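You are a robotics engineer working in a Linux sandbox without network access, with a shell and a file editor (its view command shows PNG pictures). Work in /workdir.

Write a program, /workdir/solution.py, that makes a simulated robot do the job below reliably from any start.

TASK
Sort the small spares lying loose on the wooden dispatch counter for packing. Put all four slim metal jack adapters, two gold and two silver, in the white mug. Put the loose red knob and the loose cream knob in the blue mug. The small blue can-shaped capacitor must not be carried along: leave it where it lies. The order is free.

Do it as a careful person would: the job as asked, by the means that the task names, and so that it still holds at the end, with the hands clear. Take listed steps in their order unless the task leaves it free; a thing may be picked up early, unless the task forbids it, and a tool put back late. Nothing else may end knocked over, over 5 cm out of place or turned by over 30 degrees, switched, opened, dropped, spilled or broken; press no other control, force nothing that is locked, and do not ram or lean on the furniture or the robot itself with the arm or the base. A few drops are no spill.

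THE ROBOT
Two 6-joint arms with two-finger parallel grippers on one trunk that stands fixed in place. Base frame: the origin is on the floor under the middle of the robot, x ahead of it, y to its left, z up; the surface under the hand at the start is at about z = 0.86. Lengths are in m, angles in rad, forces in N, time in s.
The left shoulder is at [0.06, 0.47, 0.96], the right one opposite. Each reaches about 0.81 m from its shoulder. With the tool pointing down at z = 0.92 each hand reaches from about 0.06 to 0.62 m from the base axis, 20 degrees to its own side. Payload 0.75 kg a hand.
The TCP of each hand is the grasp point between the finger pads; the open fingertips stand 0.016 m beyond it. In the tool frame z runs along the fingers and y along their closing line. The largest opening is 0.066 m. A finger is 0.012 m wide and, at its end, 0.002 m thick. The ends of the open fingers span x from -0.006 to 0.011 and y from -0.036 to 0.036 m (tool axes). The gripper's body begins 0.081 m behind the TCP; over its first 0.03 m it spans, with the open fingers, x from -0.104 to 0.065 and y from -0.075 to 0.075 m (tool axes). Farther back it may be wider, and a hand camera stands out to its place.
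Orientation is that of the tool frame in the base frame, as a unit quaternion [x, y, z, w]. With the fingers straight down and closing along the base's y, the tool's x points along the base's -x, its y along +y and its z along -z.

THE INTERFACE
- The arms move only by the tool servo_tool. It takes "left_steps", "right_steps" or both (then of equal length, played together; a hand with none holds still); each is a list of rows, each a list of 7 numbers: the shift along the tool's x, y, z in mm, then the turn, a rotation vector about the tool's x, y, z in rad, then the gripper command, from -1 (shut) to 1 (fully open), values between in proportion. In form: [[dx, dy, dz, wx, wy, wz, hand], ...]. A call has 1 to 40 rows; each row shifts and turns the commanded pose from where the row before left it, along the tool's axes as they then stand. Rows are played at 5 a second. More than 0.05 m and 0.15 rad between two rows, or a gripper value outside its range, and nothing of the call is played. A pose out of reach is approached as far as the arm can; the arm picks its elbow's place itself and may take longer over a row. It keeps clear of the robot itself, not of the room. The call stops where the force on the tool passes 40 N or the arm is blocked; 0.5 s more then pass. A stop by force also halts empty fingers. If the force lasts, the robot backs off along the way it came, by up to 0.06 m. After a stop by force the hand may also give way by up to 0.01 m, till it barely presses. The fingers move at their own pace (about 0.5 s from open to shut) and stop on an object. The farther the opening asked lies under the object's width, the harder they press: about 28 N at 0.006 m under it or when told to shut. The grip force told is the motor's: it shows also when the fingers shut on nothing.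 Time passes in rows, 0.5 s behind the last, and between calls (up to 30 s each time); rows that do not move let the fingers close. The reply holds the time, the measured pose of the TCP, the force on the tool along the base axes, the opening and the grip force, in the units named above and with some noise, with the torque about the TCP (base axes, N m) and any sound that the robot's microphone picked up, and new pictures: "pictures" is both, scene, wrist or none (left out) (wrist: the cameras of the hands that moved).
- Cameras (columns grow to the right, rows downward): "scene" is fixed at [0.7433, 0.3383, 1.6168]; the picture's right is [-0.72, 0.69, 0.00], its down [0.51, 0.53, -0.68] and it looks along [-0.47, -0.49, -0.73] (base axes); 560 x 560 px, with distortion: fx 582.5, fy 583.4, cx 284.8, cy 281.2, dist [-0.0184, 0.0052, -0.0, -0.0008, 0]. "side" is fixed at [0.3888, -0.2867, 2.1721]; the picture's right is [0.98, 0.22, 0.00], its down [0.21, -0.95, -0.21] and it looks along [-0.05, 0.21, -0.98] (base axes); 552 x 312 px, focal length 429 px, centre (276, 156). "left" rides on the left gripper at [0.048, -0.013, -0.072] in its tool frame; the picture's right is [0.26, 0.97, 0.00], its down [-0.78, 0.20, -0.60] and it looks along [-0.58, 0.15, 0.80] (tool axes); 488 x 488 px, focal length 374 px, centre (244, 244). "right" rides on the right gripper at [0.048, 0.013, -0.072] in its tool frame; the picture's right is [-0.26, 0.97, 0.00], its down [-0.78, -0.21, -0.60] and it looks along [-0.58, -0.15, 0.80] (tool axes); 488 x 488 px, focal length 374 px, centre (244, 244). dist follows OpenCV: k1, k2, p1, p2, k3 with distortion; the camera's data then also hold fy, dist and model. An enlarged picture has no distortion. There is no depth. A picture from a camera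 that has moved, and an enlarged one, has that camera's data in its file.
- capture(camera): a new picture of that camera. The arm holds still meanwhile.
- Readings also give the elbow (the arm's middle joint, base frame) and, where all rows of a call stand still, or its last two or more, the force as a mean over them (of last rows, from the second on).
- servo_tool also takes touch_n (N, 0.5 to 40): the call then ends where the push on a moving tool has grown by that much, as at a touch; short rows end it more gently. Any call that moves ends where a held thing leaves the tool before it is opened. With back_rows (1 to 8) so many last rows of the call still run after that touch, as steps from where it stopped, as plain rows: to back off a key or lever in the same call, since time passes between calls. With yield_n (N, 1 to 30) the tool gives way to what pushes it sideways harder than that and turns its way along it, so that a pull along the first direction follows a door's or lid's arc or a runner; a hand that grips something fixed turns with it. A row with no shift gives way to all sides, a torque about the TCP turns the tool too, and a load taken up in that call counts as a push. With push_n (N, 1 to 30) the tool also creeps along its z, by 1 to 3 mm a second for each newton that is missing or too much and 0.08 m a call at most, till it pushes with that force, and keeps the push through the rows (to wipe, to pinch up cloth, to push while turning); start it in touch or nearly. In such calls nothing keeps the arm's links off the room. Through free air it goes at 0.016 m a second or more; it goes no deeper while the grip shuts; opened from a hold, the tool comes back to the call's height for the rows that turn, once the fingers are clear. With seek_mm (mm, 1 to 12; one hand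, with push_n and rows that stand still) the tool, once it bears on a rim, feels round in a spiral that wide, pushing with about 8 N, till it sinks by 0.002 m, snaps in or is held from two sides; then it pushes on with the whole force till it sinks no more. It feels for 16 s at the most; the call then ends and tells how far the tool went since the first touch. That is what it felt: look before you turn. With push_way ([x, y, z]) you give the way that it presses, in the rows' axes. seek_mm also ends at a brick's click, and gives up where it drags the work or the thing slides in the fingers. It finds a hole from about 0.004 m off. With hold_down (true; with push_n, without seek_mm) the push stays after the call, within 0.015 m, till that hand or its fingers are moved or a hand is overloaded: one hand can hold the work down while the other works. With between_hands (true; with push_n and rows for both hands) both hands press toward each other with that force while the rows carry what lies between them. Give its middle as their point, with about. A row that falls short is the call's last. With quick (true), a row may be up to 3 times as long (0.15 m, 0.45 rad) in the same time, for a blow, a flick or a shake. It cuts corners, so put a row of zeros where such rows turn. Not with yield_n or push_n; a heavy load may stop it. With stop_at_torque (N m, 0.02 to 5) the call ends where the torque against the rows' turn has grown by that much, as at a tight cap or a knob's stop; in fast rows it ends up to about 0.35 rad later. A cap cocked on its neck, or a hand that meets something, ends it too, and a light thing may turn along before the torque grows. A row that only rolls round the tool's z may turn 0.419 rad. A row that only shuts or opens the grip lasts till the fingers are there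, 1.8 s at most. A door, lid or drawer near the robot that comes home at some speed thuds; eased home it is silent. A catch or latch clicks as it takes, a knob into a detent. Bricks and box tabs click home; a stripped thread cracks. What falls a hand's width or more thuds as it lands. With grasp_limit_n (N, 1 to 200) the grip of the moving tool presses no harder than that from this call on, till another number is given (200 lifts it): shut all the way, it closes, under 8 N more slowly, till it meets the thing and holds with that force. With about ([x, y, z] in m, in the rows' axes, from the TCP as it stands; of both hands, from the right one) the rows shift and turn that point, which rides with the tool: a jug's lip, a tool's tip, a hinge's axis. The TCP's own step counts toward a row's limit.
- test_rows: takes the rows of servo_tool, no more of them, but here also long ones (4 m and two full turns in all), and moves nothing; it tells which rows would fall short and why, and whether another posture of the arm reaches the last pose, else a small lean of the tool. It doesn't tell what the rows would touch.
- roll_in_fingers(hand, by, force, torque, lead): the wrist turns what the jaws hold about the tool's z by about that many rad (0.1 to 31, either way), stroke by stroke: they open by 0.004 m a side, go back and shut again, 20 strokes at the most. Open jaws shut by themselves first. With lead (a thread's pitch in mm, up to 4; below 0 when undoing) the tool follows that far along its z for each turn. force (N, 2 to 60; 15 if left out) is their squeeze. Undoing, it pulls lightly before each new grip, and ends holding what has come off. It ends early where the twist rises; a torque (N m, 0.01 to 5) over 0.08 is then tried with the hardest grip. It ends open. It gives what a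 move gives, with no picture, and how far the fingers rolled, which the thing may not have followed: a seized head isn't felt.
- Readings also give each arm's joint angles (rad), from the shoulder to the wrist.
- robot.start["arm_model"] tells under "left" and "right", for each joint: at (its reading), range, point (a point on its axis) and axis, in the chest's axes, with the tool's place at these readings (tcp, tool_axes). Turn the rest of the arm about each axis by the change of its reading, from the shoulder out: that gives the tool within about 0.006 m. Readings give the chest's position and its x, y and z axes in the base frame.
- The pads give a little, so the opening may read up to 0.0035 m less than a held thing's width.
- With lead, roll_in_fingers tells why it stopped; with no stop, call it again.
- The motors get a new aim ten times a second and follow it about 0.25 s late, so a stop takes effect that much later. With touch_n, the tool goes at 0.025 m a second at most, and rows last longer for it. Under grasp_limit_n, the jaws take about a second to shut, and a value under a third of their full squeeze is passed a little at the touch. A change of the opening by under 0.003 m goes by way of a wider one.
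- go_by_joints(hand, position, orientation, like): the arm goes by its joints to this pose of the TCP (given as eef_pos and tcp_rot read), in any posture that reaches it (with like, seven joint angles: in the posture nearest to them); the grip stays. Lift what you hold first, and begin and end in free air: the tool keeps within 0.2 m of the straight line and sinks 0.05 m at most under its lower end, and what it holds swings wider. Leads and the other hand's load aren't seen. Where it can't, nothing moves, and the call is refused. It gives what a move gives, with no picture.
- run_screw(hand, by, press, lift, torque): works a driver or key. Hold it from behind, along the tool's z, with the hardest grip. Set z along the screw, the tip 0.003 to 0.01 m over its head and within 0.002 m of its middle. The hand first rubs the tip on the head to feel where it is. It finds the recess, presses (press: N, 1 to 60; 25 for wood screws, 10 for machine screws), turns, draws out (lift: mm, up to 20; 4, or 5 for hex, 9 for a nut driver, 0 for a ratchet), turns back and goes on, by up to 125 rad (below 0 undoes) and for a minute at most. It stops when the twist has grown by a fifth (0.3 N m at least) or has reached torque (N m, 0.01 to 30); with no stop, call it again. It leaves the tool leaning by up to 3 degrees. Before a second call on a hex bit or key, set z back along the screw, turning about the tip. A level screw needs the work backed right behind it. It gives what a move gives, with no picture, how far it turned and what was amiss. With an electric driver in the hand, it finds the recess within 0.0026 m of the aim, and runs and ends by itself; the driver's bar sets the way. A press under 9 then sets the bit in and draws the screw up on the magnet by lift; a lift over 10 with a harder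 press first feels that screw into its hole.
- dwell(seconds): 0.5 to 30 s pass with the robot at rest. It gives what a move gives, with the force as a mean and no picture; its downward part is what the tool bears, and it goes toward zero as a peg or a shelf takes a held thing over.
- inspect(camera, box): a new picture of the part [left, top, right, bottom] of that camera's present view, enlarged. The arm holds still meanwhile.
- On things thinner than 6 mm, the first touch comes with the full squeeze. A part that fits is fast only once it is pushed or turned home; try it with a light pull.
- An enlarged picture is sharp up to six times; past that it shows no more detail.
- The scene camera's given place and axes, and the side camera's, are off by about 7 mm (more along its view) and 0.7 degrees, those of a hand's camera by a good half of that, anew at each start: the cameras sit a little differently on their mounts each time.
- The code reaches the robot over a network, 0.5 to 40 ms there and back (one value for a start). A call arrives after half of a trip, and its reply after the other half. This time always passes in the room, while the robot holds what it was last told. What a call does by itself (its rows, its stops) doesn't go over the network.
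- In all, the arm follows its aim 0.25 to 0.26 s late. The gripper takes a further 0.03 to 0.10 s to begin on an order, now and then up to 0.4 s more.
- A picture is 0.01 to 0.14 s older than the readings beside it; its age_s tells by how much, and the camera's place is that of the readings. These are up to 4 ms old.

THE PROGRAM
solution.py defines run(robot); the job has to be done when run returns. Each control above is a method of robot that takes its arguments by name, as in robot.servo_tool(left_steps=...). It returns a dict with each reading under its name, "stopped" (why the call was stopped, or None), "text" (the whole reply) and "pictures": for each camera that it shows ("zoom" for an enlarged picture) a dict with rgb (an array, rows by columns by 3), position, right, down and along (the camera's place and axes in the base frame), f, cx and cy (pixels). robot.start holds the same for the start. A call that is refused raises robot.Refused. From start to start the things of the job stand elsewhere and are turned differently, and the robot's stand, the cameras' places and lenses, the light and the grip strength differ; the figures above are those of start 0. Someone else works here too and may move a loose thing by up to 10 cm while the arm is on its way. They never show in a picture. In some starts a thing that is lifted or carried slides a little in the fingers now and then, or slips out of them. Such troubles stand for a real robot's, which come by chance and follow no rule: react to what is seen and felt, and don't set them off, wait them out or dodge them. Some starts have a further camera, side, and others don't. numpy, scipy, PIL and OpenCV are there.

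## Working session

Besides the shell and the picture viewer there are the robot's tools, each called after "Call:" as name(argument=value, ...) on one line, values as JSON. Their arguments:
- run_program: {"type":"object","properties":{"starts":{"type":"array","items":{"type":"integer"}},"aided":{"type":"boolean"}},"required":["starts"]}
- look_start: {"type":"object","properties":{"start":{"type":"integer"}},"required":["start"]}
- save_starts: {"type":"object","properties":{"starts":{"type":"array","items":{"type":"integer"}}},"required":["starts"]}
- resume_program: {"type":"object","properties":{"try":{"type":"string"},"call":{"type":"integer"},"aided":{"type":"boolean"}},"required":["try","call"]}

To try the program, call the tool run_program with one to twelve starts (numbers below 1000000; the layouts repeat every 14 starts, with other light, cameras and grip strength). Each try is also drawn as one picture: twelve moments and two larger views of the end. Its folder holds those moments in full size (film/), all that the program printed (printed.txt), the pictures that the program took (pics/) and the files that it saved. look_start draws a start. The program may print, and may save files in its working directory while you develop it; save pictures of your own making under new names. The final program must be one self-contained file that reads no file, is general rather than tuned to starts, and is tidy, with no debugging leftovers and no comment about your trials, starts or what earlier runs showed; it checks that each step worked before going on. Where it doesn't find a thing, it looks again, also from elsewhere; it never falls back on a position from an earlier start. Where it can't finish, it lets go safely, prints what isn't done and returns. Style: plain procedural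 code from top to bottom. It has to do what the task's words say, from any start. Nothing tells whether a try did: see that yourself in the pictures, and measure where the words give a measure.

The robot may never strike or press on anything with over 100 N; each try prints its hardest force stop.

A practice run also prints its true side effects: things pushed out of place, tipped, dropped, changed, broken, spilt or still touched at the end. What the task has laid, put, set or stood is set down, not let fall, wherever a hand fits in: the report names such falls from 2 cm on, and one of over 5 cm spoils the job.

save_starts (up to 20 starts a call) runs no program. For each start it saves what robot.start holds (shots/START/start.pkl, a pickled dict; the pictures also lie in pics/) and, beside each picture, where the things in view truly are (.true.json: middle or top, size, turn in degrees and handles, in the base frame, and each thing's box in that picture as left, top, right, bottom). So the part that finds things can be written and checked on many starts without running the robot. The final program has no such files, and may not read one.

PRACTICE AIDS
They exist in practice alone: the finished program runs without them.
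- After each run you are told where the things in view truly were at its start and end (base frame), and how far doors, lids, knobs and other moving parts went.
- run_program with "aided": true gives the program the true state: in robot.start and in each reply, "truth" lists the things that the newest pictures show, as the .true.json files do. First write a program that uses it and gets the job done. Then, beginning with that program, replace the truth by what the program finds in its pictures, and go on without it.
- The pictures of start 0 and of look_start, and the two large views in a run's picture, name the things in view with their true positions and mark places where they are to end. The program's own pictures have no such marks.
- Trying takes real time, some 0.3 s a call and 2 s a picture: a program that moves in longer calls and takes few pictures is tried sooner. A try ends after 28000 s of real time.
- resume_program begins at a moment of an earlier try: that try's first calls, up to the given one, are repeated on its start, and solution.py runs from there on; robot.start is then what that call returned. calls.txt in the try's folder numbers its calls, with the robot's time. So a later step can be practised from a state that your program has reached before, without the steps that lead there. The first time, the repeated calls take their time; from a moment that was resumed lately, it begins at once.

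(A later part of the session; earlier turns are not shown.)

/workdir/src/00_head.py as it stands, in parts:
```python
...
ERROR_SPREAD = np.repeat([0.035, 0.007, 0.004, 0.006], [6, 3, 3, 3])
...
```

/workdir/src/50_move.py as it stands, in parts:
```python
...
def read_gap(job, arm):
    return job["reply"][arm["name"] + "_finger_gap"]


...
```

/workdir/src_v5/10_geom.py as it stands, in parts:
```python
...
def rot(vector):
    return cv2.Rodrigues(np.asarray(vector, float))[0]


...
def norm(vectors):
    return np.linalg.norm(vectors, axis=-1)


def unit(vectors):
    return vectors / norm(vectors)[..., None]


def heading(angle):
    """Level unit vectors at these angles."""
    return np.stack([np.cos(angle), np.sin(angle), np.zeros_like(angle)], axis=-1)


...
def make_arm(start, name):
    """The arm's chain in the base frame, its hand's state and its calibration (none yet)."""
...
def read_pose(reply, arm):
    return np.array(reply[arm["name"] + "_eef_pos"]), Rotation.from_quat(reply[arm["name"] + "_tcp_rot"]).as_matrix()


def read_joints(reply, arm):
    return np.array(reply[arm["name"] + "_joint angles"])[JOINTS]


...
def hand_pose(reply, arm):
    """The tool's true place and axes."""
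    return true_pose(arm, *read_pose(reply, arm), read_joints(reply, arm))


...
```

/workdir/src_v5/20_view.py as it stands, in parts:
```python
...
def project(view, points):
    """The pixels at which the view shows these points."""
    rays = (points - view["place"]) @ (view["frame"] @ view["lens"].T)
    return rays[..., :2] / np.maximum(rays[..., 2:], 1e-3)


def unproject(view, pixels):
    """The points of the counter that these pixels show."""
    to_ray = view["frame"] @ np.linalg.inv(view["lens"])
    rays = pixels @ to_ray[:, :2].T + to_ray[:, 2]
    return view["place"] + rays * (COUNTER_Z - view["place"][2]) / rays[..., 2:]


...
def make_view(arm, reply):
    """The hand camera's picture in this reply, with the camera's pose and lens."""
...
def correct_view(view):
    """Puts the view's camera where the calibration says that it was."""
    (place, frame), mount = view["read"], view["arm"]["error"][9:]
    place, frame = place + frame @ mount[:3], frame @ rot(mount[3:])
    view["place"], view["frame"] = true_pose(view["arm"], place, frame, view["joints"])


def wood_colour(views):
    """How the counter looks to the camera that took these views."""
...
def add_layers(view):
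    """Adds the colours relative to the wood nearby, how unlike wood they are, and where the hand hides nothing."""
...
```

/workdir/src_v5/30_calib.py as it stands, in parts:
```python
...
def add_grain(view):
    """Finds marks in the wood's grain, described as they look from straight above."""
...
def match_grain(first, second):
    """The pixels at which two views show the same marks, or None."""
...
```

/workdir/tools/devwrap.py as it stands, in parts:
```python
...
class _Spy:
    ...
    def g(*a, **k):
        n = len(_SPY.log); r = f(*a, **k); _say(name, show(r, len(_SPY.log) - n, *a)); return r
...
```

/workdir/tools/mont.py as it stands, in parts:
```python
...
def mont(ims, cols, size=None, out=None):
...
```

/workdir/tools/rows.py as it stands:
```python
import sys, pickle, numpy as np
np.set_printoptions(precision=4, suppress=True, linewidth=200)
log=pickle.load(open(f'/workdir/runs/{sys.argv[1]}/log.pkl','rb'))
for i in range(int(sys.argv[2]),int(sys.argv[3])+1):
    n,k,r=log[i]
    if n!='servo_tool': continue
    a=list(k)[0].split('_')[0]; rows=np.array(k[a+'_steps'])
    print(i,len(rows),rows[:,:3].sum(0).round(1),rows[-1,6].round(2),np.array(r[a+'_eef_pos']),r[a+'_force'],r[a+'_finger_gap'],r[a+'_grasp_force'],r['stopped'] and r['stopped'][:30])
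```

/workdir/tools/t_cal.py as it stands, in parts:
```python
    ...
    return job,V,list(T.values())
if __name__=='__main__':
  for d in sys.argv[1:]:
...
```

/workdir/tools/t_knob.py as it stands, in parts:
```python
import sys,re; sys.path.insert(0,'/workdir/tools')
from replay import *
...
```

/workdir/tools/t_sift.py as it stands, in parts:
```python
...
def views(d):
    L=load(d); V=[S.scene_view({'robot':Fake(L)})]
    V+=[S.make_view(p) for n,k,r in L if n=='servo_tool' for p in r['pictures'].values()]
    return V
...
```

View /workdir/view/a.png

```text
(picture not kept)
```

```bash
cd /workdir && grep -vE "check_mug|  name " runs/015_start213/dev.txt | cut -c1-190 | sed -n 3,75p; python3 tools/rows.py 015_start213 56 65; echo;  python3 tools/rows.py 015_start213 190 199
```

```text
[30 t=48.1] find_mugs {'blue': ([568.0, -63.0], 6), 'white': ([583.0, -262.0], 93)}
[30 t=48.1] find_spares adapter(349,-129,-50)0.86 adapter(348,-299,20)0.83 adapter(396,-68,45)0.82 knob(472,-22,0)0.81 adapter(348,-223,0)0.78 knob(446,-197,0)0.74
[30 t=48.1] survey (True, 0, None)
[30 t=48.1] plan_move adapter(349,-129,-50)0.86 right grasp [ 0  0 80] release [35  0  0]
[34 t=73.1] lower True err [-1.   0.1  2. ]
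[35 t=73.1] still_there True
[40 t=77.2] settle True n=5 err [0.2 0.3 3. ]
[43 t=82.2] pick_up (True, 0.011)
[46 t=88.1] lower True err [ 0.5 -2.8 16.4]
[47 t=88.1] still_there True
[51 t=92.1] settle True n=4 err [-1.2  1.3 -1. ]
[54 t=96.3] put_in True
[56 t=101.2] changed_share (0.461, 7.24)
[56 t=101.2] plan_move adapter(348,-299,20)0.83 right grasp [  6  -7 -20] release [ 25 -10 150]
[58 t=108.9] lower True err [-1.   1.5 11.3]
[59 t=108.9] still_there True
[63 t=112.3] settle False n=4 err [ 0.7 -0.8  4.4]
[65 t=116.2] pick_up (False, 0.0259)
[95 t=165.3] find_mugs {'blue': ([567.0, -62.0], 3), 'white': ([583.0, -262.0], 93)}
[95 t=165.3] find_spares adapter(396,-68,45)0.83 knob(472,-22,0)0.82 adapter(349,-223,0)0.78 adapter(347,-299,20)0.74 knob(446,-197,0)0.72
[95 t=165.3] survey (True, 1, None)
[95 t=165.3] plan_move adapter(396,-68,45)0.83 right grasp [ 0  0 -5] release [  20   10 -150]
[99 t=180.8] lower True err [1.1 1.5 4.6]
[100 t=180.8] still_there True
[103 t=183.3] settle True n=3 err [ 0.1 -0.2  2.4]
[105 t=187.5] pick_up (True, 0.0112)
[108 t=195.0] lower True err [ 3.5 -2.6 21.6]
[109 t=195.0] still_there True
[114 t=199.5] settle True n=5 err [-0.4 -1.2 -1.6]
[117 t=203.7] put_in True
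[119 t=204.8] changed_share (0.604, 2.83)
[119 t=204.8] plan_move knob(472,-22,0)0.82 right grasp [ 14  -7 -27] release [35  0  0]
[123 t=215.2] lower True err [-0.9  0.2  1.9]
[124 t=215.2] still_there True
[126 t=216.9] settle True n=2 err [ 1.2 -1.   0.5]
[129 t=221.9] pick_up (True, 0.0255)
[132 t=225.0] lower True err [-2.  -1.1 26.4]
[133 t=225.0] still_there True
[137 t=229.1] settle True n=4 err [1.1 0.7 0.8]
[139 t=232.3] put_in True
[141 t=237.3] changed_share (0.243, 2.29)
[141 t=237.3] plan_move adapter(349,-223,0)0.78 right grasp [  0   0 -40] release [  20   10 -150]
[143 t=245.3] lower True err [-0.9  1.2 13.2]
[144 t=245.3] still_there True
[148 t=248.8] settle True n=4 err [ 1.5 -0.1  3.9]
[150 t=252.8] pick_up (True, 0.011)
[153 t=259.2] lower True err [ 3.4 -4.6  5.2]
[154 t=259.2] still_there True
[158 t=262.7] settle True n=4 err [ 1.5 -0.   0.2]
[161 t=266.8] put_in True
[163 t=268.2] changed_share (0.829, 8.53)
[163 t=268.2] plan_move adapter(347,-299,20)0.74 right grasp [-16  -7 157] release [35  0  0]
[166 t=281.4] lower True err [-1.5  0.9 12.5]
[167 t=281.4] still_there True
[171 t=284.9] settle True n=4 err [1.2 0.5 3.7]
[174 t=287.6] settle False n=2 err [1.3 0.3 4.7]
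[176 t=291.7] pick_up (True, 0.0112)
[179 t=299.6] lower True err [ 2.8 -2.8 -1. ]
[180 t=299.6] still_there True
[186 t=304.7] settle True n=6 err [-0.5 -0.3 -2.3]
[189 t=308.8] put_in True
[191 t=313.8] changed_share (0.494, 7.88)
[191 t=313.8] plan_move knob(446,-197,0)0.72 right grasp [0 0 5] release [35  0  0]
[193 t=322.6] lower True err [-0.6  2.3  3.7]
[194 t=322.6] still_there True
[196 t=324.5] settle True n=2 err [ 0.3  0.4 -0.7]
[199 t=330.1] pick_up (False, 0.0381)
[229 t=380.6] find_mugs {'blue': ([567.0, -62.0], 3), 'white': ([583.0, -260.0], 93)}
[229 t=380.6] find_spares knob(384,-256,0)0.71
[229 t=380.6] survey (True, 2, None)
[229 t=380.6] plan_move knob(384,-256,0)0.71 right grasp [0 0 7] release [35  0  0]
[233 t=395.6] lower True err [ 0.   0.8 13. ]
[234 t=395.6] still_there True
57 21 [  71.5 -166.4  -48.7] -0.21 [ 0.3504 -0.3014  0.9993] [11.8, 7.9, 0.5] 0.0261 0.0 None
58 9 [ 11.4  13.7 102.1] -0.21 [ 0.3486 -0.2998  0.907 ] [1.4, -0.7, 6.1] 0.0261 0.1 None
60 3 [ 1.5  0.9 20.3] -0.21 [ 0.3496 -0.3006  0.8847] [-0.8, 1.2, 6.6] 0.0261 0.0 None
61 1 [0.7 0.8 9.6] -0.21 [ 0.3511 -0.3017  0.8778] [-0.6, 0.9, 14.8] 0.0257 0.1 None
62 1 [1.2 1.6 4.2] -0.21 [ 0.351  -0.3016  0.8777] [-2.7, 0.5, 22.5] 0.0253 0.1 None
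63 1 [-0.6 -0.7 -5. ] -0.21 [ 0.3509 -0.3017  0.8776] [-4.9, -3.0, 10.2] 0.0255 0.2 None
64 4 [0. 0. 0.] -0.21 [ 0.3509 -0.3017  0.8777] [-3.4, -1.1, 10.0] 0.0256 0.1 None
65 10 [ -16.1  -19.7 -141. ] -0.21 [ 0.3488 -0.3035  1.0055] [2.7, 0.8, -8.0] 0.0259 0.1 None

190 22 [ -3.1 -10.4  10.8] 1.0 [ 0.5778 -0.2605  1.0141] [11.0, 3.6, 4.0] 0.0655 0.0 None
192 25 [ 93.5 -30.4  -1.8] 0.15 [ 0.4452 -0.2025  1.0125] [-13.9, -11.8, -6.2] 0.0376 0.1 None
193 9 [ -9.    4.5 111.9] 0.15 [ 0.446  -0.1971  0.9039] [1.9, 1.5, 5.5] 0.0376 0.1 None
195 3 [-0.2 -1.4 20.1] 0.15 [ 0.4461 -0.1989  0.8834] [1.6, 0.6, 7.1] 0.0376 0.1 None
196 1 [-0.8 -0.6  4.9] 0.15 [ 0.4472 -0.1987  0.8775] [-2.2, -2.0, 4.4] 0.0376 0.0 None
197 4 [0. 0. 0.] -1.0 [ 0.4482 -0.2     0.8762] [-6.6, -4.1, 1.4] 0.0001 26.0 None
198 4 [0. 0. 0.] 0.15 [ 0.4482 -0.2     0.8761] [-6.9, -4.3, 2.1] 0.0381 0.0 None
199 10 [  10.8   -6.3 -142.1] 0.15 [ 0.4471 -0.2004  0.9988] [2.1, 0.9, -8.7] 0.0381 0.1 None
```

```bash
cd /workdir && cat src/30_calib.py; cat > /tmp/ov.py <<'E'
import sys; sys.path.insert(0,'/workdir/tools')
from replay import *; from mont import mont
S=source(); ims=[]
for d,c,pl in [('015_start213',194,(.446,-.197)),('015_start213',124,(.472,-.022)),('015_start213',234,(.384,-.256)),('014_start190',221,(.377,-.122)),('014_start190',291,(.415,-.190)),('014_start190',168,(.485,-.058))]:
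    L=load(d); arms=arms_of(S,d,L); v=view_at(S,arms,L,c); a=v['arm']
    im=cv2.resize((255*(v['rgb']/255.)**0.7).astype('u1'),None,fx=3,fy=3,interpolation=cv2.INTER_CUBIC)
    def dots(P,col):
        for q in S.project(v,P): cv2.circle(im,tuple(((q+.5)*3).astype(int).tolist()),2,col,-1)
    ring=S.heading(np.arange(24)*np.pi/12)
    dots(np.r_[pl,.862]+.0135*ring,(0,255,0)); dots(np.r_[pl,.878]+.008*ring,(255,255,0))
    p,f=S.hand_pose(v['reply'],a); g=v['reply'][a['name']+'_finger_gap']
    dots(p+np.array([[x,s*g/2,.016] for x in(-.002,.003,.008) for s in(-1,1)])@f.T,(0,255,255))
    im=im[60:760,400:1100].copy(); cv2.putText(im,d[-3:]+' '+str(c),(4,24),0,0.9,(255,255,0),2); ims.append(im)
    print(d,a['name'],np.degrees(a['error'][:6]).round(1),(a['error'][6:12]*1000).round(1),np.degrees(a['error'][12:]).round(2))
mont(ims,3,(520,520),'view/a.png')
E
python3 /tmp/ov.py
```

```text
# ---------------------------------------------------------------- calibration

def add_grain(view):
    """Finds marks in the wood's grain, described as they look from straight above."""
    middle = unproject(view, view["lens"][:2, 2])[:2]
    grid = level_grid(0, np.maximum(AREA_LOW, middle - 0.25), np.minimum(AREA_HIGH, middle + 0.25))
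    _, _, bright, unlike, seen = top_view([view], grid)
    steep = norm(grid - view["place"]) < 2 * (view["place"][2] - COUNTER_Z)
    wood = ndimage.binary_erosion(seen & steep & (unlike < 0.9), iterations=3)
    grain = np.clip(128 + 1200 * wood * (blur(bright, wood, 0.8) - blur(bright, wood, 5)), 0, 255).astype(np.uint8)
    sift = cv2.SIFT_create(nfeatures=1500, contrastThreshold=0.015, edgeThreshold=12)
    marks = sift.detect(grain, ndimage.binary_erosion(wood, iterations=3).astype(np.uint8))
    upright = {mark.pt: cv2.KeyPoint(*mark.pt, max(mark.size, 4), 0) for mark in marks}
    marks, view["looks"] = sift.compute(grain, list(upright.values()))
    view["spots"] = grid[0, 0, :2] + CELL * np.array([mark.pt[::-1] for mark in marks]).reshape(-1, 2)
    view["marks"] = project(view, np.insert(view["spots"], 2, COUNTER_Z, axis=1))


def match_grain(first, second):
    """The pixels at which two views show the same marks, or None."""
    if min(len(first["spots"]), len(second["spots"])) < 12:
        return None
    near = (spatial.distance.cdist(first["spots"], second["spots"]) < 0.09).astype(np.uint8)
    pairs = np.array([(two[0].queryIdx, two[0].trainIdx)
                      for two in cv2.BFMatcher().knnMatch(first["looks"], second["looks"], 2, near)
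                      if len(two) == 2 and two[0].distance < 0.8 * two[1].distance])
    if len(pairs) < 12:
        return None
    warp, fits = cv2.estimateAffine2D(first["spots"][pairs[:, 0]] / CELL, second["spots"][pairs[:, 1]] / CELL,
                                      ransacReprojThreshold=2.5)
    if warp is None or fits.sum() < 12 or abs(warp[:, :2] - np.eye(2)).max() > 0.3:
        return None
    pairs = pairs[fits[:, 0] > 0][::int(fits.sum()) // 60 + 1]
    return first, first["marks"][pairs[:, 0]], second, second["marks"][pairs[:, 1]]


def calibrate(arms, views):
    """Finds the errors of the joints, the arms' feet and the cameras' mounts. Tells whether the views agree then."""
    for arm in arms:
        arm["wood"] = wood_colour([view for view in views if view["arm"] is arm])
    for view in views:
        add_layers(view)
        add_grain(view)
    links = [match_grain(first, second) for index, first in enumerate(views) for second in views[:index]]
    links = [link for link in links if link]
    if len(links) < 2 * len(views):
        return False

    def misses(guess):
        for arm, error in zip(arms, guess.reshape(2, -1)):
            arm["error"] = error * ERROR_SPREAD
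        for view in views:
            correct_view(view)
        pixels = np.vstack([project(second, unproject(first, here)) - there for first, here, second, there in links])
        return np.r_[guess, (pixels / (1 + norm(pixels)[:, None] ** 2) ** 0.25).ravel()]

    fit = optimize.least_squares(misses, np.zeros(2 * len(ERROR_SPREAD)), method="lm", ftol=1e-4, x_scale=1.0)
    return np.median(abs(misses(fit.x))) < 0.7


015_start213 right [-0.2 -0.3  1.6  2.  -4.   3.6] [-0.2 -3.6 10.5 -1.6 -0.7  0.3] [ 0.07 -0.16  0.37]
015_start213 right [-0.2 -0.3  1.6  2.  -4.   3.6] [-0.2 -3.6 10.5 -1.6 -0.7  0.3] [ 0.07 -0.16  0.37]
015_start213 right [-0.2 -0.3  1.6  2.  -4.   3.6] [-0.2 -3.6 10.5 -1.6 -0.7  0.3] [ 0.07 -0.16  0.37]
014_start190 left [-0.4  0.   0.1  2.3 -0.5 -3.1] [ 0.5  0.6  2.  -0.3 -0.2 -3.9] [ 0.17 -0.09  0.08]
014_start190 left [-0.4  0.   0.1  2.3 -0.5 -3.1] [ 0.5  0.6  2.  -0.3 -0.2 -3.9] [ 0.17 -0.09  0.08]
014_start190 left [-0.4  0.   0.1  2.3 -0.5 -3.1] [ 0.5  0.6  2.  -0.3 -0.2 -3.9] [ 0.17 -0.09  0.08]
```

View /workdir/view/a.png

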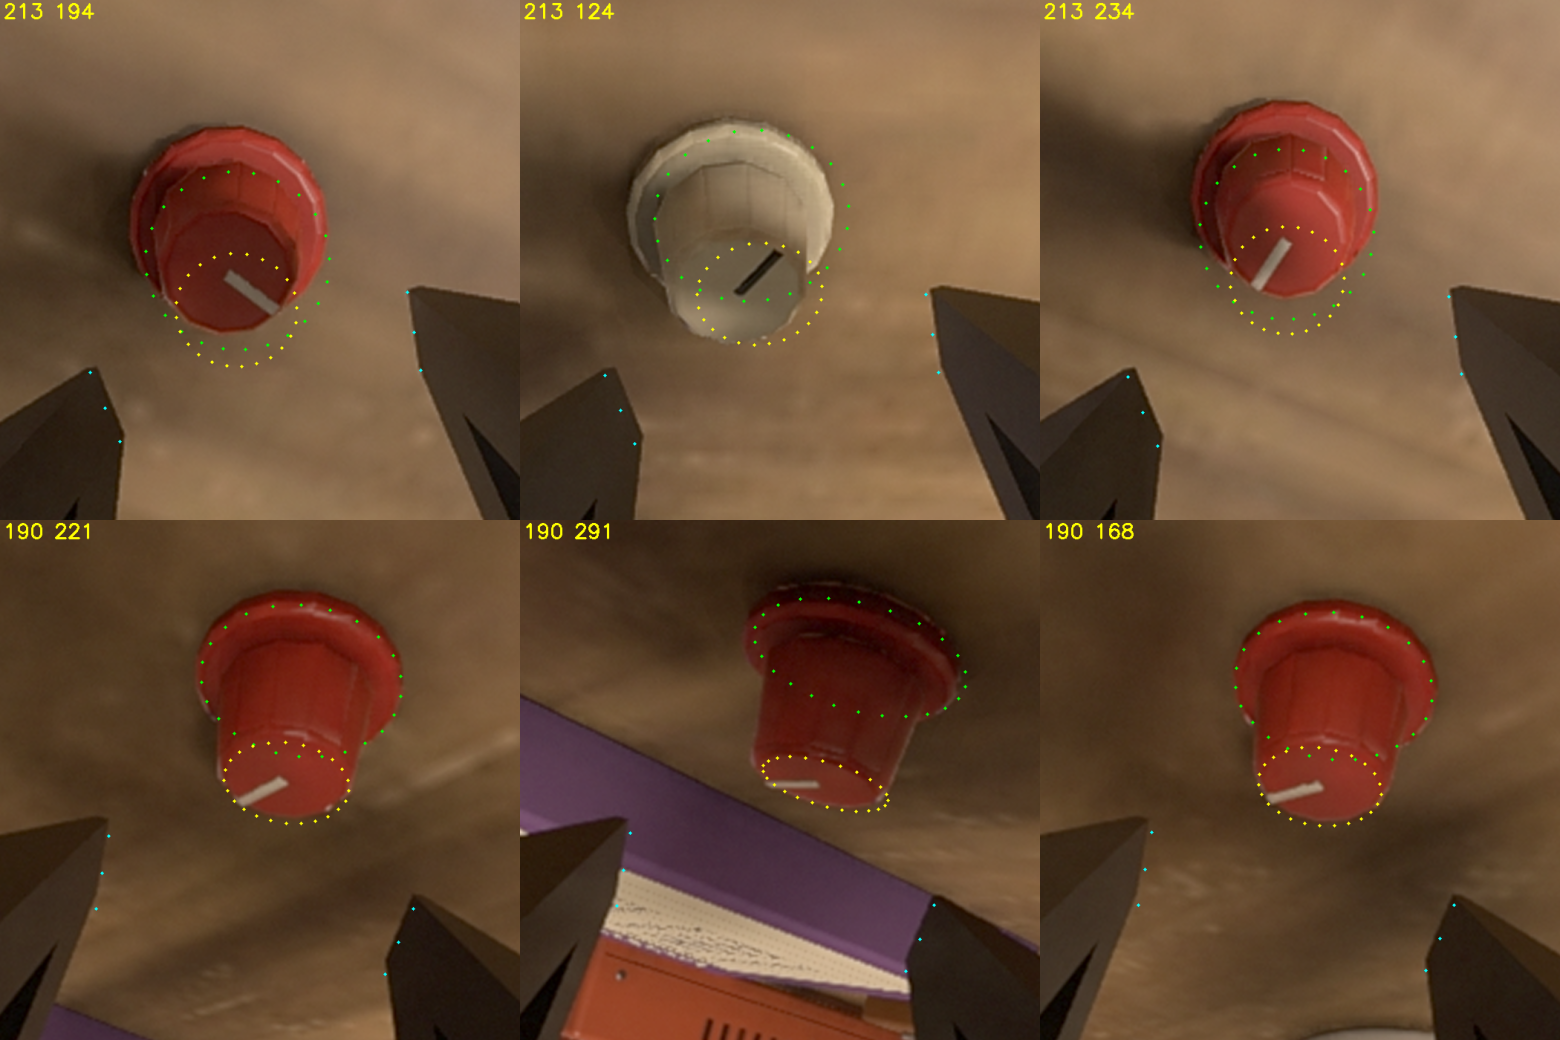

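```bash
cd /workdir; grep -h "links" runs/*/dev.txt | awk '{print $NF}' | sort -n | uniq -c | tr '\n' ' '; grep "links" runs/*/dev.txt | awk '$NF>0.34{print $1,$NF}'; nproc; free -g
cat > tools/mklinks.py <<'E'
import sys; sys.path.insert(0,'/workdir/tools')
from replay import *
import os,re
from multiprocessing import Pool
def one(d):
    out='/tmp/links/%s.pkl'%d
    if os.path.exists(out): return
    S=source(); L=pickle.load(open(f'/workdir/runs/{d}/log.pkl','rb'))
    arms={n:S.make_arm(L[0][2],n) for n in ('left','right')}; views=[]
    for c in [c for c in range(len(L)) if L[c][0]=='capture'][:14]:
        for p in L[c][2]['pictures'].values(): p['rgb']=cv2.imdecode(p['rgb'],1)
        views.append(S.make_view(arms[L[c][1]['camera']],{**L[c-1][2],**L[c][2]}))
        views[-1]['call']=c; views[-1]['age']=list(L[c][2]['pictures'].values())[0].get('age_s')
        views[-1]['before']=S.read_joints(L[c-1][2],views[-1]['arm'])
        k=c-2
        while L[k][0]=='capture': k-=1
        views[-1]['prev']=S.read_joints(L[k][2],views[-1]['arm'])
    for a in arms.values(): a['wood']=S.wood_colour([v for v in views if v['arm'] is a])
    for v in views: S.add_layers(v); S.add_grain(v)
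    links=[l for l in (S.match_grain(f,s) for i,f in enumerate(views) for s in views[:i]) if l]
    for v in views:
        for k in ('rgb','layers','clear','looks'): del v[k]
        v['reply']={k:x for k,x in v['reply'].items() if k not in('pictures',)}
    pickle.dump((list(arms.values()),views,links),open(out,'wb'))
os.makedirs('/tmp/links',exist_ok=True)
ds=[f.split('/')[3] for f in sorted(glob.glob('/workdir/runs/*/cal.pkl')) if f.split('/')[3]>='012']
cv2.setNumThreads(1)
with Pool(3) as p: p.map(one,ds)
print(len(ds))
E
time OMP_NUM_THREADS=1 python3 tools/mklinks.py
```

```text
      1 0.24       1 0.25       6 0.26      10 0.27       5 0.28       7 0.29       7 0.30       7 0.31       2 0.32      10 0.33       3 0.34       1 0.35       3 0.36       2 0.37       1 0.38       1 0.39       1 0.41       1 0.42       1 0.45 runs/009_start69/dev.txt:[30 0.36
runs/010_start74/dev.txt:[30 0.36
runs/010_start97/dev.txt:[30 0.38
runs/011_start102/dev.txt:[30 0.36
runs/011_start102/dev.txt:[134 0.37
runs/012_start125/dev.txt:[30 0.42
runs/013_start131/dev.txt:[30 0.41
runs/014_start148/dev.txt:[30 0.35
runs/015_start213/dev.txt:[30 0.45
runs/015_start216/dev.txt:[30 0.37
runs/015_start223/dev.txt:[30 0.39
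2
               total        used        free      shared  buff/cache   available
Mem:               3           0           3           0           0           3
Swap:              0           0           0
34
real	0m52.363s
user	1m37.908s
sys	0m4.826s
```

```bash
cd /workdir && cat > tools/calx.py <<'E'
import sys; sys.path.insert(0,'/workdir/tools')
from replay import *
from scipy import optimize
S=source()
def get(d): return pickle.load(open('/tmp/links/%s.pkl'%d,'rb'))
def base(arms,views,links,ftol=1e-4):
    def misses(g):
        for a,e in zip(arms,g.reshape(2,-1)): a['error']=e*S.ERROR_SPREAD
        for v in views: S.correct_view(v)
        px=np.vstack([S.project(s,S.unproject(f,h))-t for f,h,s,t in links])
        return np.r_[g,(px/(1+S.norm(px)[:,None]**2)**.25).ravel()]
    fit=optimize.least_squares(misses,np.zeros(2*len(S.ERROR_SPREAD)),method='lm',ftol=ftol,x_scale=1.0); misses(fit.x); return fit
def report(views,links):
    ix={id(v):i for i,v in enumerate(views)}; M=np.zeros((14,14))
    for f,h,s,t in links: M[ix[id(f)],ix[id(s)]]=M[ix[id(s)],ix[id(f)]]=np.median(S.norm(S.project(s,S.unproject(f,h))-t))
    print(M.round(1))
if __name__=='__main__':
  for d in sys.argv[1:]:
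    arms,views,links=get(d)
    for ftol in (1e-4,1e-8):
        fit=base(arms,views,links,ftol); print(d,ftol,fit.nfev,fit.cost)
        for a in arms: print('  ',np.degrees(a['error'][:6]).round(1),(a['error'][6:12]*1000).round(1),np.degrees(a['error'][12:]).round(2))
    report(views,links); print([v['age'] for v in views])
E
OMP_NUM_THREADS=1 python3 tools/calx.py 015_start213 012_start125 015_start219
```

```text
015_start213 0.0001 15 1410.1071202248932
   [-0.4  0.5  3.4 -0.8 -3.3 -0.9] [  0.2   3.6  23.2   0.   -3.1 -13.3] [-0.08  0.28  0.3 ]
   [-0.2 -0.3  1.6  2.  -4.   3.6] [-0.2 -3.6 10.5 -1.6 -0.7  0.3] [ 0.07 -0.16  0.37]
015_start213 1e-08 19 1410.1025316327168
   [-0.4  0.5  3.5 -0.8 -3.3 -0.9] [  0.2   3.6  23.3   0.   -3.1 -13.3] [-0.08  0.28  0.3 ]
   [-0.2 -0.3  1.6  2.  -4.   3.6] [-0.2 -3.6 10.5 -1.6 -0.7  0.3] [ 0.07 -0.16  0.37]
[[0.  0.7 0.8 0.4 0.5 0.6 0.7 0.5 0.4 0.7 0.5 0.5 0.6 0. ]
 [0.7 0.  0.5 0.6 0.6 0.7 0.6 0.6 0.6 0.3 0.7 0.4 0.5 0. ]
 [0.8 0.5 0.  1.1 0.8 0.9 0.8 1.1 0.9 0.9 0.8 1.1 0.6 1. ]
 [0.4 0.6 1.1 0.  1.1 1.  0.  1.  0.9 1.1 1.2 0.8 1.3 0.5]
 [0.5 0.6 0.8 1.1 0.  0.7 0.9 1.  0.6 0.8 0.8 0.5 0.6 0.7]
 [0.6 0.7 0.9 1.  0.7 0.  1.1 0.7 0.7 1.1 1.2 0.7 0.8 0.8]
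 [0.7 0.6 0.8 0.  0.9 1.1 0.  1.7 1.3 1.5 1.2 0.8 1.2 0. ]
 [0.5 0.6 1.1 1.  1.  0.7 1.7 0.  0.5 1.1 0.  0.6 0.7 0.9]
 [0.4 0.6 0.9 0.9 0.6 0.7 1.3 0.5 0.  0.9 0.  0.7 0.6 1. ]
 [0.7 0.3 0.9 1.1 0.8 1.1 1.5 1.1 0.9 0.  0.5 1.  1.2 0.7]
 [0.5 0.7 0.8 1.2 0.8 1.2 1.2 0.  0.  0.5 0.  1.1 0.6 0. ]
 [0.5 0.4 1.1 0.8 0.5 0.7 0.8 0.6 0.7 1.  1.1 0.  1.  0.6]
 [0.6 0.5 0.6 1.3 0.6 0.8 1.2 0.7 0.6 1.2 0.6 1.  0.  1.2]
 [0.  0.  1.  0.5 0.7 0.8 0.  0.9 1.  0.7 0.  0.6 1.2 0. ]]
[0.123, 0.106, 0.112, 0.114, 0.104, 0.116, 0.097, 0.106, 0.099, 0.105, 0.107, 0.107, 0.106, 0.12]
012_start125 0.0001 12 1214.5753336543937
   [ 0.6  1.  -0.9 -3.6  1.   2.5] [-0.2 -0.4  0.3  4.   1.4 -3.7] [ 0.52  0.1  -0.08]
   [ 0.3  0.3  0.1  0.9 -1.8 -1.8] [ 0.2  0.4  3.8  2.1 -1.1 -2.6] [-0.16 -0.14 -0.33]
012_start125 1e-08 17 1214.5636424021282
   [ 0.6  1.  -0.9 -3.6  1.   2.5] [-0.2 -0.4  0.3  4.   1.4 -3.7] [ 0.52  0.1  -0.08]
   [ 0.3  0.3  0.1  0.9 -1.8 -1.8] [ 0.2  0.4  3.8  2.1 -1.1 -2.6] [-0.16 -0.14 -0.33]
[[0.  0.8 0.8 0.  0.8 0.7 1.  0.9 0.  1.4 0.7 0.6 0.7 0. ]
 [0.8 0.  0.7 1.4 0.8 0.9 1.  0.  0.  1.6 0.8 0.9 0.7 0. ]
 [0.8 0.7 0.  0.7 1.1 0.8 0.9 1.1 0.8 1.1 0.8 0.6 0.7 1.1]
 [0.  1.4 0.7 0.  0.9 0.9 2.2 1.  0.6 0.8 0.9 0.8 0.6 0.7]
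 [0.8 0.8 1.1 0.9 0.  0.8 0.9 0.9 0.8 0.5 1.  0.9 1.  0.5]
 [0.7 0.9 0.8 0.9 0.8 0.  0.5 0.9 0.8 0.9 1.  0.6 0.6 0.5]
 [1.  1.  0.9 2.2 0.9 0.5 0.  0.  0.  1.  1.5 1.  0.9 0. ]
 [0.9 0.  1.1 1.  0.9 0.9 0.  0.  0.4 0.4 0.  0.4 0.5 0.5]
 [0.  0.  0.8 0.6 0.8 0.8 0.  0.4 0.  0.5 0.  0.5 0.4 0.5]
 [1.4 1.6 1.1 0.8 0.5 0.9 1.  0.4 0.5 0.  0.4 0.6 0.6 0.5]
 [0.7 0.8 0.8 0.9 1.  1.  1.5 0.  0.  0.4 0.  0.5 0.7 0. ]
 [0.6 0.9 0.6 0.8 0.9 0.6 1.  0.4 0.5 0.6 0.5 0.  0.4 0.4]
 [0.7 0.7 0.7 0.6 1.  0.6 0.9 0.5 0.4 0.6 0.7 0.4 0.  0.4]
 [0.  0.  1.1 0.7 0.5 0.5 0.  0.5 0.5 0.5 0.  0.4 0.4 0. ]]
[0.025, 0.021, 0.034, 0.021, 0.026, 0.042, 0.05, 0.016, 0.044, 0.047, 0.034, 0.039, 0.035, 0.043]
015_start219 0.0001 15 634.6364340928949
   [ 0.8 -0.   0.1 -2.9 -1.7  1.1] [-0.8 -0.5 -0.4  2.2  1.6 -0.1] [-0.26 -0.33 -0.32]
   [-0.3 -0.1 -0.1  1.4 -1.2  2.2] [ 0.8  0.5 -0.4  2.9 -1.1  1.2] [ 0.4  -0.02 -0.14]
015_start219 1e-08 18 634.6359683426064
   [ 0.8 -0.   0.1 -2.9 -1.7  1.1] [-0.8 -0.5 -0.4  2.2  1.6 -0.1] [-0.26 -0.33 -0.32]
   [-0.3 -0.1 -0.1  1.4 -1.2  2.2] [ 0.8  0.5 -0.4  2.9 -1.1  1.2] [ 0.4  -0.02 -0.14]
[[0.  0.4 0.4 0.  0.3 0.5 0.4 0.5 0.3 0.3 0.4 0.3 0.3 0. ]
 [0.4 0.  0.4 0.  0.3 0.5 0.4 0.  0.  0.3 0.5 0.3 0.3 0. ]
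 [0.4 0.4 0.  0.5 0.4 0.5 0.5 0.5 0.3 0.5 0.6 0.4 0.3 0.4]
 [0.  0.  0.5 0.  0.6 0.4 0.  0.5 0.5 0.4 1.1 0.4 0.4 0.4]
 [0.3 0.3 0.4 0.6 0.  0.5 0.6 0.5 0.4 0.4 0.7 0.5 0.3 0.4]
 [0.5 0.5 0.5 0.4 0.5 0.  0.5 0.6 0.5 0.4 0.6 0.4 0.5 0.3]
 [0.4 0.4 0.5 0.  0.6 0.5 0.  0.  0.  0.9 0.7 0.5 0.5 0. ]
 [0.5 0.  0.5 0.5 0.5 0.6 0.  0.  0.3 0.4 0.4 0.3 0.3 0.3]
 [0.3 0.  0.3 0.5 0.4 0.5 0.  0.3 0.  0.3 0.  0.3 0.4 0.5]
 [0.3 0.3 0.5 0.4 0.4 0.4 0.9 0.4 0.3 0.  0.3 0.2 0.5 0.3]
 [0.4 0.5 0.6 1.1 0.7 0.6 0.7 0.4 0.  0.3 0.  0.5 0.5 0.5]
 [0.3 0.3 0.4 0.4 0.5 0.4 0.5 0.3 0.3 0.2 0.5 0.  0.4 0.3]
 [0.3 0.3 0.3 0.4 0.3 0.5 0.5 0.3 0.4 0.5 0.5 0.4 0.  0.3]
 [0.  0.  0.4 0.4 0.4 0.3 0.  0.3 0.5 0.3 0.5 0.3 0.3 0. ]]
[0.036, 0.022, 0.018, 0.037, 0.032, 0.027, 0.046, 0.035, 0.021, 0.04, 0.026, 0.03, 0.025, 0.045]
```

```bash
cd /workdir && cat > tools/calm.py <<'E'
from calx import *
from multiprocessing import Pool
# extended calibration models
def chain(arm,q):
    turn,shift,axes,pts=np.eye(3),np.zeros(3),[],[]
    for ax,p,an in zip(arm['axes'],arm['points'],q-arm['rest']):
        axes.append(turn@ax); pts.append(turn@p+shift); turn=turn@S.rot(ax*an); shift=pts[-1]-turn@p
    return np.array(axes),np.array(pts),turn@arm['tcp']+shift,turn@arm['frame']
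def torque(arm,q):
    ax,p,tcp,fr=chain(arm,q)
    ms=[(1,.8,(p[1]+p[2])/2+(p[2]-p[1])*.2),(2,.75,(p[2]+p[4])/2+(p[4]-p[2])*.1),(5,.75,tcp-fr[:,2]*.11)]
    return np.array([sum(m*np.cross(c-p[j],[0,0,-9.8])@ax[j] for k,m,c in ms if k>=j) for j in range(6)])
EX={'f':(1,.01),'c':(2,3.),'k':(1,.02),'gain':(6,.01),'sag':(6,.01),'back':(6,.005),'gsign':(6,.005),'sin':(12,.01),'sin2':(12,.005),'tilt':(2,.01),'len':(2,.003)}
def prep(v):
    if 'tq' not in v: v['tq']=torque(v['arm'],v['joints']); v['lens0']=v['lens'].copy()
def apply(v):
    a=v['arm']; e=a['e0'].copy(); x=a['x']; q=v['joints']; prep(v)
    if 'gain' in x: e[:6]+=x['gain']*(q-a['rest'])
    if 'sag' in x: e[:6]+=x['sag']*v['tq']
    if 'gsign' in x: e[:6]+=x['gsign']*np.tanh(v['tq']/.03)
    if 'back' in x: e[:6]+=x['back']*np.sign(q-v['prev'])
    if 'sin' in x: e[:6]+=x['sin'][:6]*np.sin(q)+x['sin'][6:]*np.cos(q)
    if 'sin2' in x: e[:6]+=x['sin2'][:6]*np.sin(2*q)+x['sin2'][6:]*np.cos(2*q)
    if 'len' in x:
        _,p,_,_=chain(a,q); e[6:9]+=x['len'][0]*S.unit(p[2]-p[1])+x['len'][1]*S.unit(p[4]-p[2])
    a['error']=e; S.correct_view(v); v['lens']=v['lens0'].copy()
    if 'tilt' in x:
        R=S.rot([*x['tilt'],0]); v['place']=a['shoulder']+R@(v['place']-a['shoulder']); v['frame']=R@v['frame']
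    if 'f' in x: v['lens'][[0,1],[0,1]]*=1+x['f'][0]
    if 'c' in x: v['lens'][:2,2]+=x['c']
def und(v,p):
    if 'k' not in v['arm']['x']: return p
    r=(p-243.5)/374; return p+(p-243.5)*v['arm']['x']['k'][0]*(r**2).sum(1)[:,None]
def fit(arms,views,links,names):
    n=15+sum(EX[k][0] for k in names)
    def misses(g):
        for a,e in zip(arms,g.reshape(2,-1)):
            a['e0']=e[:15]*S.ERROR_SPREAD[:15]; a['x']={}; i=15
            for k in names: a['x'][k]=e[i:i+EX[k][0]]*EX[k][1]; i+=EX[k][0]
        for v in views: apply(v)
        px=np.vstack([S.project(s,S.unproject(f,und(f,h)))-und(s,t) for f,h,s,t in links])
        return np.r_[g,(px/(1+S.norm(px)[:,None]**2)**.25).ravel()]
    r=optimize.least_squares(misses,np.zeros(2*n),method='lm',ftol=1e-4,x_scale=1.0); misses(r.x); return r
def one(d):
    arms,views,links=get(d)
    return d+' '+' '.join('%s %d'%('+'.join(m),fit(arms,views,links,m).cost) for m in [[]]+[[k] for k in EX])
if __name__=='__main__':
    with Pool(2) as p:
        for r in p.imap(one,sys.argv[1:]): print(r,flush=True)
E
cd tools; time OMP_NUM_THREADS=1 python3 calm.py 015_start213 012_start125 013_start131 015_start223 015_start216 014_start148 015_start219 014_start190
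```

```text
015_start213  1410 f 1404 c 1391 k 1406 gain 1035 sag 1112 back 946 gsign 1315 sin 901 sin2 882 tilt 1171 len 1174
012_start125  1214 f 1206 c 1210 k 1193 gain 1156 sag 1070 back 901 gsign 1207 sin 961 sin2 887 tilt 684 len 1181
013_start131  1239 f 1229 c 1178 k 1221 gain 968 sag 1161 back 627 gsign 1145 sin 796 sin2 759 tilt 1151 len 1181
015_start223  1107 f 1105 c 1106 k 1087 gain 1020 sag 961 back 914 gsign 1061 sin 924 sin2 862 tilt 634 len 1083
015_start216  929 f 925 c 918 k 922 gain 871 sag 912 back 757 gsign 891 sin 763 sin2 715 tilt 729 len 808
014_start148  944 f 915 c 929 k 944 gain 848 sag 775 back 734 gsign 912 sin 683 sin2 667 tilt 741 len 849
015_start219  634 f 633 c 632 k 634 gain 604 sag 619 back 614 gsign 629 sin 599 sin2 601 tilt 622 len 630
014_start190  788 f 770 c 787 k 785 gain 726 sag 706 back 704 gsign 782 sin 664 sin2 649 tilt 614 len 775
real	2m18.954s
user	4m31.087s
sys	0m1.211s
```

```bash
cd /workdir/tools && cat > /tmp/c2.py <<'E'
import sys; sys.path.insert(0,'/workdir/tools')
from calm import *
def one(d):
    arms,views,links=get(d); out=d+' '+' '.join('%s %d'%('+'.join(m),fit(arms,views,links,['tilt','back']+m).cost) for m in [[k] for k in ('gain','sag','gsign','len','c','f')]+[[]])
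    for a in arms: out+='\n    %s %s %s tilt %s back %s'%(np.degrees(a['e0'][:6]).round(1),(a['e0'][6:12]*1000).round(1),np.degrees(a['e0'][12:]).round(2),np.degrees(a['x']['tilt']).round(2),np.degrees(a['x']['back']).round(2))
    return out
with Pool(2) as p:
    for r in p.imap(one,sys.argv[1:]): print(r,flush=True)
E
time OMP_NUM_THREADS=1 python3 /tmp/c2.py 015_start213 012_start125 013_start131 015_start223 015_start216 014_start148 015_start219 014_start190; python3 - <<'E'
import pickle
L=pickle.load(open('/workdir/runs/015_start213/log.pkl','rb'))
for c in (0,2,30,100): print({k:v for k,v in L[c][2].items() if 'chest' in k})
print(L[3][2]['text']); print(L[2][2]['text'])
E
```

```text
015_start213 gain 662 sag 702 gsign 700 len 707 c 716 f 716  720
    [-0.5 -0.6  4.9 -0.5 -4.2 -0.9] [  0.2   4.3  24.   -0.7  -2.1 -13.2] [-0.03  0.36  0.39] tilt [0.1  0.55] back [-0.05 -0.04 -0.12 -0.02  0.05 -0.04]
    [ 0.1 -0.1  1.4  1.9 -3.7  3.8] [-0.5 -4.2 14.  -1.6 -1.5  3.1] [ 0.21 -0.06  0.16] tilt [0.47 0.31] back [-0.02  0.01  0.03 -0.01 -0.12 -0.11]
012_start125 gain 594 sag 594 gsign 602 len 599 c 601 f 602  603
    [ 0.6  1.1  0.7 -3.6 -0.7  2.6] [-0.4 -0.8  5.4  4.1  0.2 -2.6] [ 0.37  0.07 -0.04] tilt [ 0.28 -0.92] back [-0.   -0.    0.02  0.03  0.01 -0.04]
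    [ 0.   0.6 -0.5  0.9 -1.2 -1.9] [ 0.4  0.8 -1.2  2.  -0.5 -2.8] [-0.04 -0.18 -0.22] tilt [ 0.26 -0.48] back [ 0.02 -0.04 -0.04  0.   -0.03 -0.01]
013_start131 gain 553 sag 556 gsign 564 len 558 c 566 f 563  567
    [-1.3  0.9 -1.   1.4  3.5 -0.7] [ 1.4  3.7 -3.2  0.4  2.1  3.1] [-0.35 -0.15 -0.12] tilt [-0.26 -0.82] back [ 0.02 -0.16 -0.26 -0.02 -0.18  0.03]
    [ 0.6 -0.   1.2  1.8 -4.6 -3.2] [-1.4 -3.7  8.7 -2.  -1.7  3. ] [ 0.13  0.02 -0.06] tilt [-0.09 -0.05] back [ 0.01  0.02 -0.01  0.01 -0.07 -0.04]
015_start223 gain 596 sag 598 gsign 600 len 600 c 601 f 601  602
    [ 0.6  0.8  0.7 -3.4 -0.4  3. ] [-0.3 -1.3  2.6  0.6  4.3  7.4] [ 0.04 -0.32 -0.36] tilt [ 0.25 -0.97] back [ 0.01 -0.02 -0.03  0.01  0.02 -0.  ]
    [ 0.1  0.3 -0.2  1.  -1.4 -1.6] [ 0.4  1.3 -0.  -5.9  1.  -2.1] [0.14 0.18 0.13] tilt [-0.02 -0.36] back [ 0.    0.01 -0.01 -0.01 -0.03 -0.01]
015_start216 gain 615 sag 622 gsign 619 len 617 c 625 f 625  626
    [ 0.7  0.6  0.2 -2.9  2.1  1. ] [-0.5  1.4  7.9 -1.7 -5.  -2.1] [-0.19 -0.06 -0.11] tilt [ 0.3 -0.3] back [-0.03  0.02  0.05 -0.01 -0.05 -0.04]
    [-0.   0.   0.5  1.   1.2 -1. ] [ 0.5 -1.3  5.5  4.1 -3.4 12.4] [-0.16  0.03 -0.04] tilt [0.3  0.17] back [ 0.02 -0.01  0.02  0.02 -0.03  0.04]
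014_start148 gain 577 sag 595 gsign 593 len 587 c 610 f 610  611
    [-0.6 -0.2  2.3  2.3 -2.5 -3.5] [ 0.5  0.4 10.4  0.2 -2.1 -0.6] [0.35 0.22 0.32] tilt [ 0.02 -0.05] back [ 0.03  0.03 -0.06 -0.    0.02 -0.  ]
    [ 0.2 -0.5 -0.2 -1.8  1.2  1.8] [-0.5 -0.4  1.6  0.8  0.3  1.9] [-0.45 -0.37 -0.2 ] tilt [0.01 0.56] back [-0.   -0.03 -0.02 -0.02 -0.08 -0.01]
015_start219 gain 595 sag 597 gsign 604 len 605 c 603 f 606  606
    [ 0.8 -0.1  0.2 -2.9 -1.8  1.1] [-0.8 -0.5 -0.2  2.3  1.9 -0.2] [-0.24 -0.32 -0.33] tilt [0.01 0.1 ] back [-0.01 -0.02 -0.01 -0.01  0.   -0.01]
    [-0.3 -0.1 -0.1  1.3 -1.1  2.1] [ 0.8  0.5  0.2  3.  -1.1  1.4] [ 0.41 -0.12 -0.01] tilt [0.09 0.06] back [-0.    0.01  0.02 -0.   -0.01 -0.02]
014_start190 gain 584 sag 586 gsign 589 len 590 c 588 f 589  591
    [-0.3  0.4 -0.4  2.2 -0.1 -3.1] [ 0.4  0.8  0.2 -0.5  0.1 -3.8] [ 0.27 -0.05  0.08] tilt [-0.34 -0.15] back [ 0.    0.01  0.01  0.02 -0.02 -0.02]
    [ 0.2 -0.6  0.1 -1.9  0.9  1.7] [-0.4 -0.8  1.1 -0.7 -2.2  3.6] [-0.25 -0.06  0.01] tilt [-0.09  0.65] back [-0.01  0.01  0.02 -0.01 -0.01  0.  ]
{'chest position': [-0.0, 0.0, 0.9601], 'chest axes': [[1.0, 0.0, 0.0], [0.0, 1.0, 0.0], [0.0, 0.0, 1.0]]}
{'chest position': [-0.0, 0.0, 0.9601], 'chest axes': [[1.0, 0.0, 0.0], [0.0, 1.0, 0.0], [0.0, 0.0, 1.0]]}
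{}
{}
taken
time_s: 5.3
left_eef_pos: [0.3107, 0.3809, 1.0895]
left_tcp_rot: [0.604, 0.796, 0.015, 0.036]
left_force: [7.8, -1.5, 7.8]
left_moment: [0.16, 0.44, 0.06]
left_finger_gap: 0.0658
left_grasp_force: 0.1
left_joint angles: [0.346, -0.356, 0.0, 1.838, -0.007, 1.58, -0.953]
left_elbow: [0.0152, 0.4877, 1.2621]
right_eef_pos: [0.2719, -0.4984, 1.0387]
right_tcp_rot: [0.069, 0.998, 0.006, -0.001]
right_force: [2.9, 0.5, 2.8]
right_moment: [0.1, 0.06, 0.0]
right_finger_gap: 0.0659
right_grasp_force: 0.0
right_joint angles: [-0.143, -0.478, 0.0, 2.1, 0.012, 1.524, -0.005]
right_elbow: [-0.025, -0.456, 1.2531]
left joints allow a turn about the tool's z of: [2.094, -4.014]
chest position: [-0.0, 0.0, 0.9601]
chest axes: [[1.0, 0.0, 0.0], [0.0, 1.0, 0.0], [0.0, 0.0, 1.0]]
real	1m42.325s
user	3m20.422s
sys	0m0.988s
```

```bash
cd /workdir && python3 - <<'E'
import sys; sys.path.insert(0,'/workdir/tools')
from calx import *
for d in ['015_start213','013_start131','015_start219']:
    arms,views,links=get(d); print(d)
    L=pickle.load(open(f'/workdir/runs/{d}/log.pkl','rb'))
    for v in views:
        c=v['call']; n=v['arm']['name']; r=L[c][2]
        p,f=S.read_pose(r,v['arm']); loc=(v['read'][0]-p)@f
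        print(c,v['age'],L[c-1][2]['time_s'],r['time_s'],((v['joints']-v['before'])*1000).round(0),((np.array(r[n+'_eef_pos'])-L[c-1][2][n+'_eef_pos'])*1000).round(1),(v['joints']-v['prev']).round(2),r[n+'_force'])
E
```

```text
015_start213Traceback (most recent call last):
  File "<stdin>", line 8, in <module>
  File "/workdir/src/10_geom.py", line 46, in read_pose
    return np.array(reply[arm["name"] + "_eef_pos"]), Rotation.from_quat(reply[arm["name"] + "_tcp_rot"]).as_matrix()
                    ~~~~~^^^^^^^^^^^^^^^^^^^^^^^^^^
KeyError: 'left_eef_pos'
```

```bash
cd /workdir && cat > tools/mkhover.py <<'E'
import sys; sys.path.insert(0,'/workdir/tools')
from replay import *
import os,re
from multiprocessing import Pool
def one(d):
    out='/tmp/links/%s.pkl'%d
    S=source(); L=pickle.load(open(f'/workdir/runs/{d}/log.pkl','rb'))
    arms={n:S.make_arm(L[0][2],n) for n in ('left','right')}
    def mk(c):
        for p in L[c][2]['pictures'].values(): p['rgb']=cv2.imdecode(p['rgb'],1)
        v=S.make_view(arms[L[c][1]['camera']],{**L[c-1][2],**L[c][2]})
        v['call']=c; v['age']=list(L[c][2]['pictures'].values())[0].get('age_s'); v['before']=S.read_joints(L[c-1][2],v['arm'])
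        k=c-2
        while L[k][0]=='capture': k-=1
        v['prev']=S.read_joints(L[k][2],v['arm']); return v
    views=[mk(c) for c in [c for c in range(len(L)) if L[c][0]=='capture'][:14]]
    for a in arms.values(): a['wood']=S.wood_colour([v for v in views if v['arm'] is a])
    for v in views: S.add_layers(v); S.add_grain(v)
    links=[l for l in (S.match_grain(f,s) for i,f in enumerate(views) for s in views[:i]) if l]
    cs=[int(m[1]) for m in re.finditer(r'\[(\d+) [^\n]*still_there',open(f'/workdir/runs/{d}/dev.txt').read())]
    hov=[mk(c) for c in cs if L[c][0]=='capture' and L[c][2][L[c][1]['camera']+'_grasp_force']<5][:8]
    hl=[]
    for h in hov:
        S.add_layers(h); S.add_grain(h); hl.append([l for l in (S.match_grain(h,s) for s in views) if l])
    for v in views+hov:
        for k in ('rgb','layers','clear','looks'): del v[k]
        v['reply']={k:x for k,x in v['reply'].items() if k not in('pictures',)}
    pickle.dump((list(arms.values()),views,links,hov,hl),open(out,'wb'))
    return d,[len(l) for l in hl]
ds=[f.split('/')[3] for f in sorted(glob.glob('/workdir/runs/*/cal.pkl')) if f.split('/')[3]>=sys.argv[1]]
cv2.setNumThreads(1)
with Pool(2) as p:
    for r in p.imap(one,ds): print(r,flush=True)
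E
time OMP_NUM_THREADS=1 python3 tools/mkhover.py 012
```

```text
multiprocessing.pool.RemoteTraceback: 
"""
Traceback (most recent call last):
  File "/workdir/tools/mkhover.py", line 21, in one
    hov=[mk(c) for c in cs if L[c][0]=='capture' and L[c][2][L[c][1]['camera']+'_grasp_force']<5][:8]
                                                     ~~~~~~~^^^^^^^^^^^^^^^^^^^^^^^^^^^^^^^^^^
KeyError: 'right_grasp_force'
"""

The above exception was the direct cause of the following exception:

Traceback (most recent call last):
  File "/workdir/tools/mkhover.py", line 33, in <module>
    for r in p.imap(one,ds): print(r,flush=True)
             ~~~~~~^^^^^^^^
KeyError: 'right_grasp_force'

real	0m3.019s
user	0m5.309s
sys	0m0.546s
```

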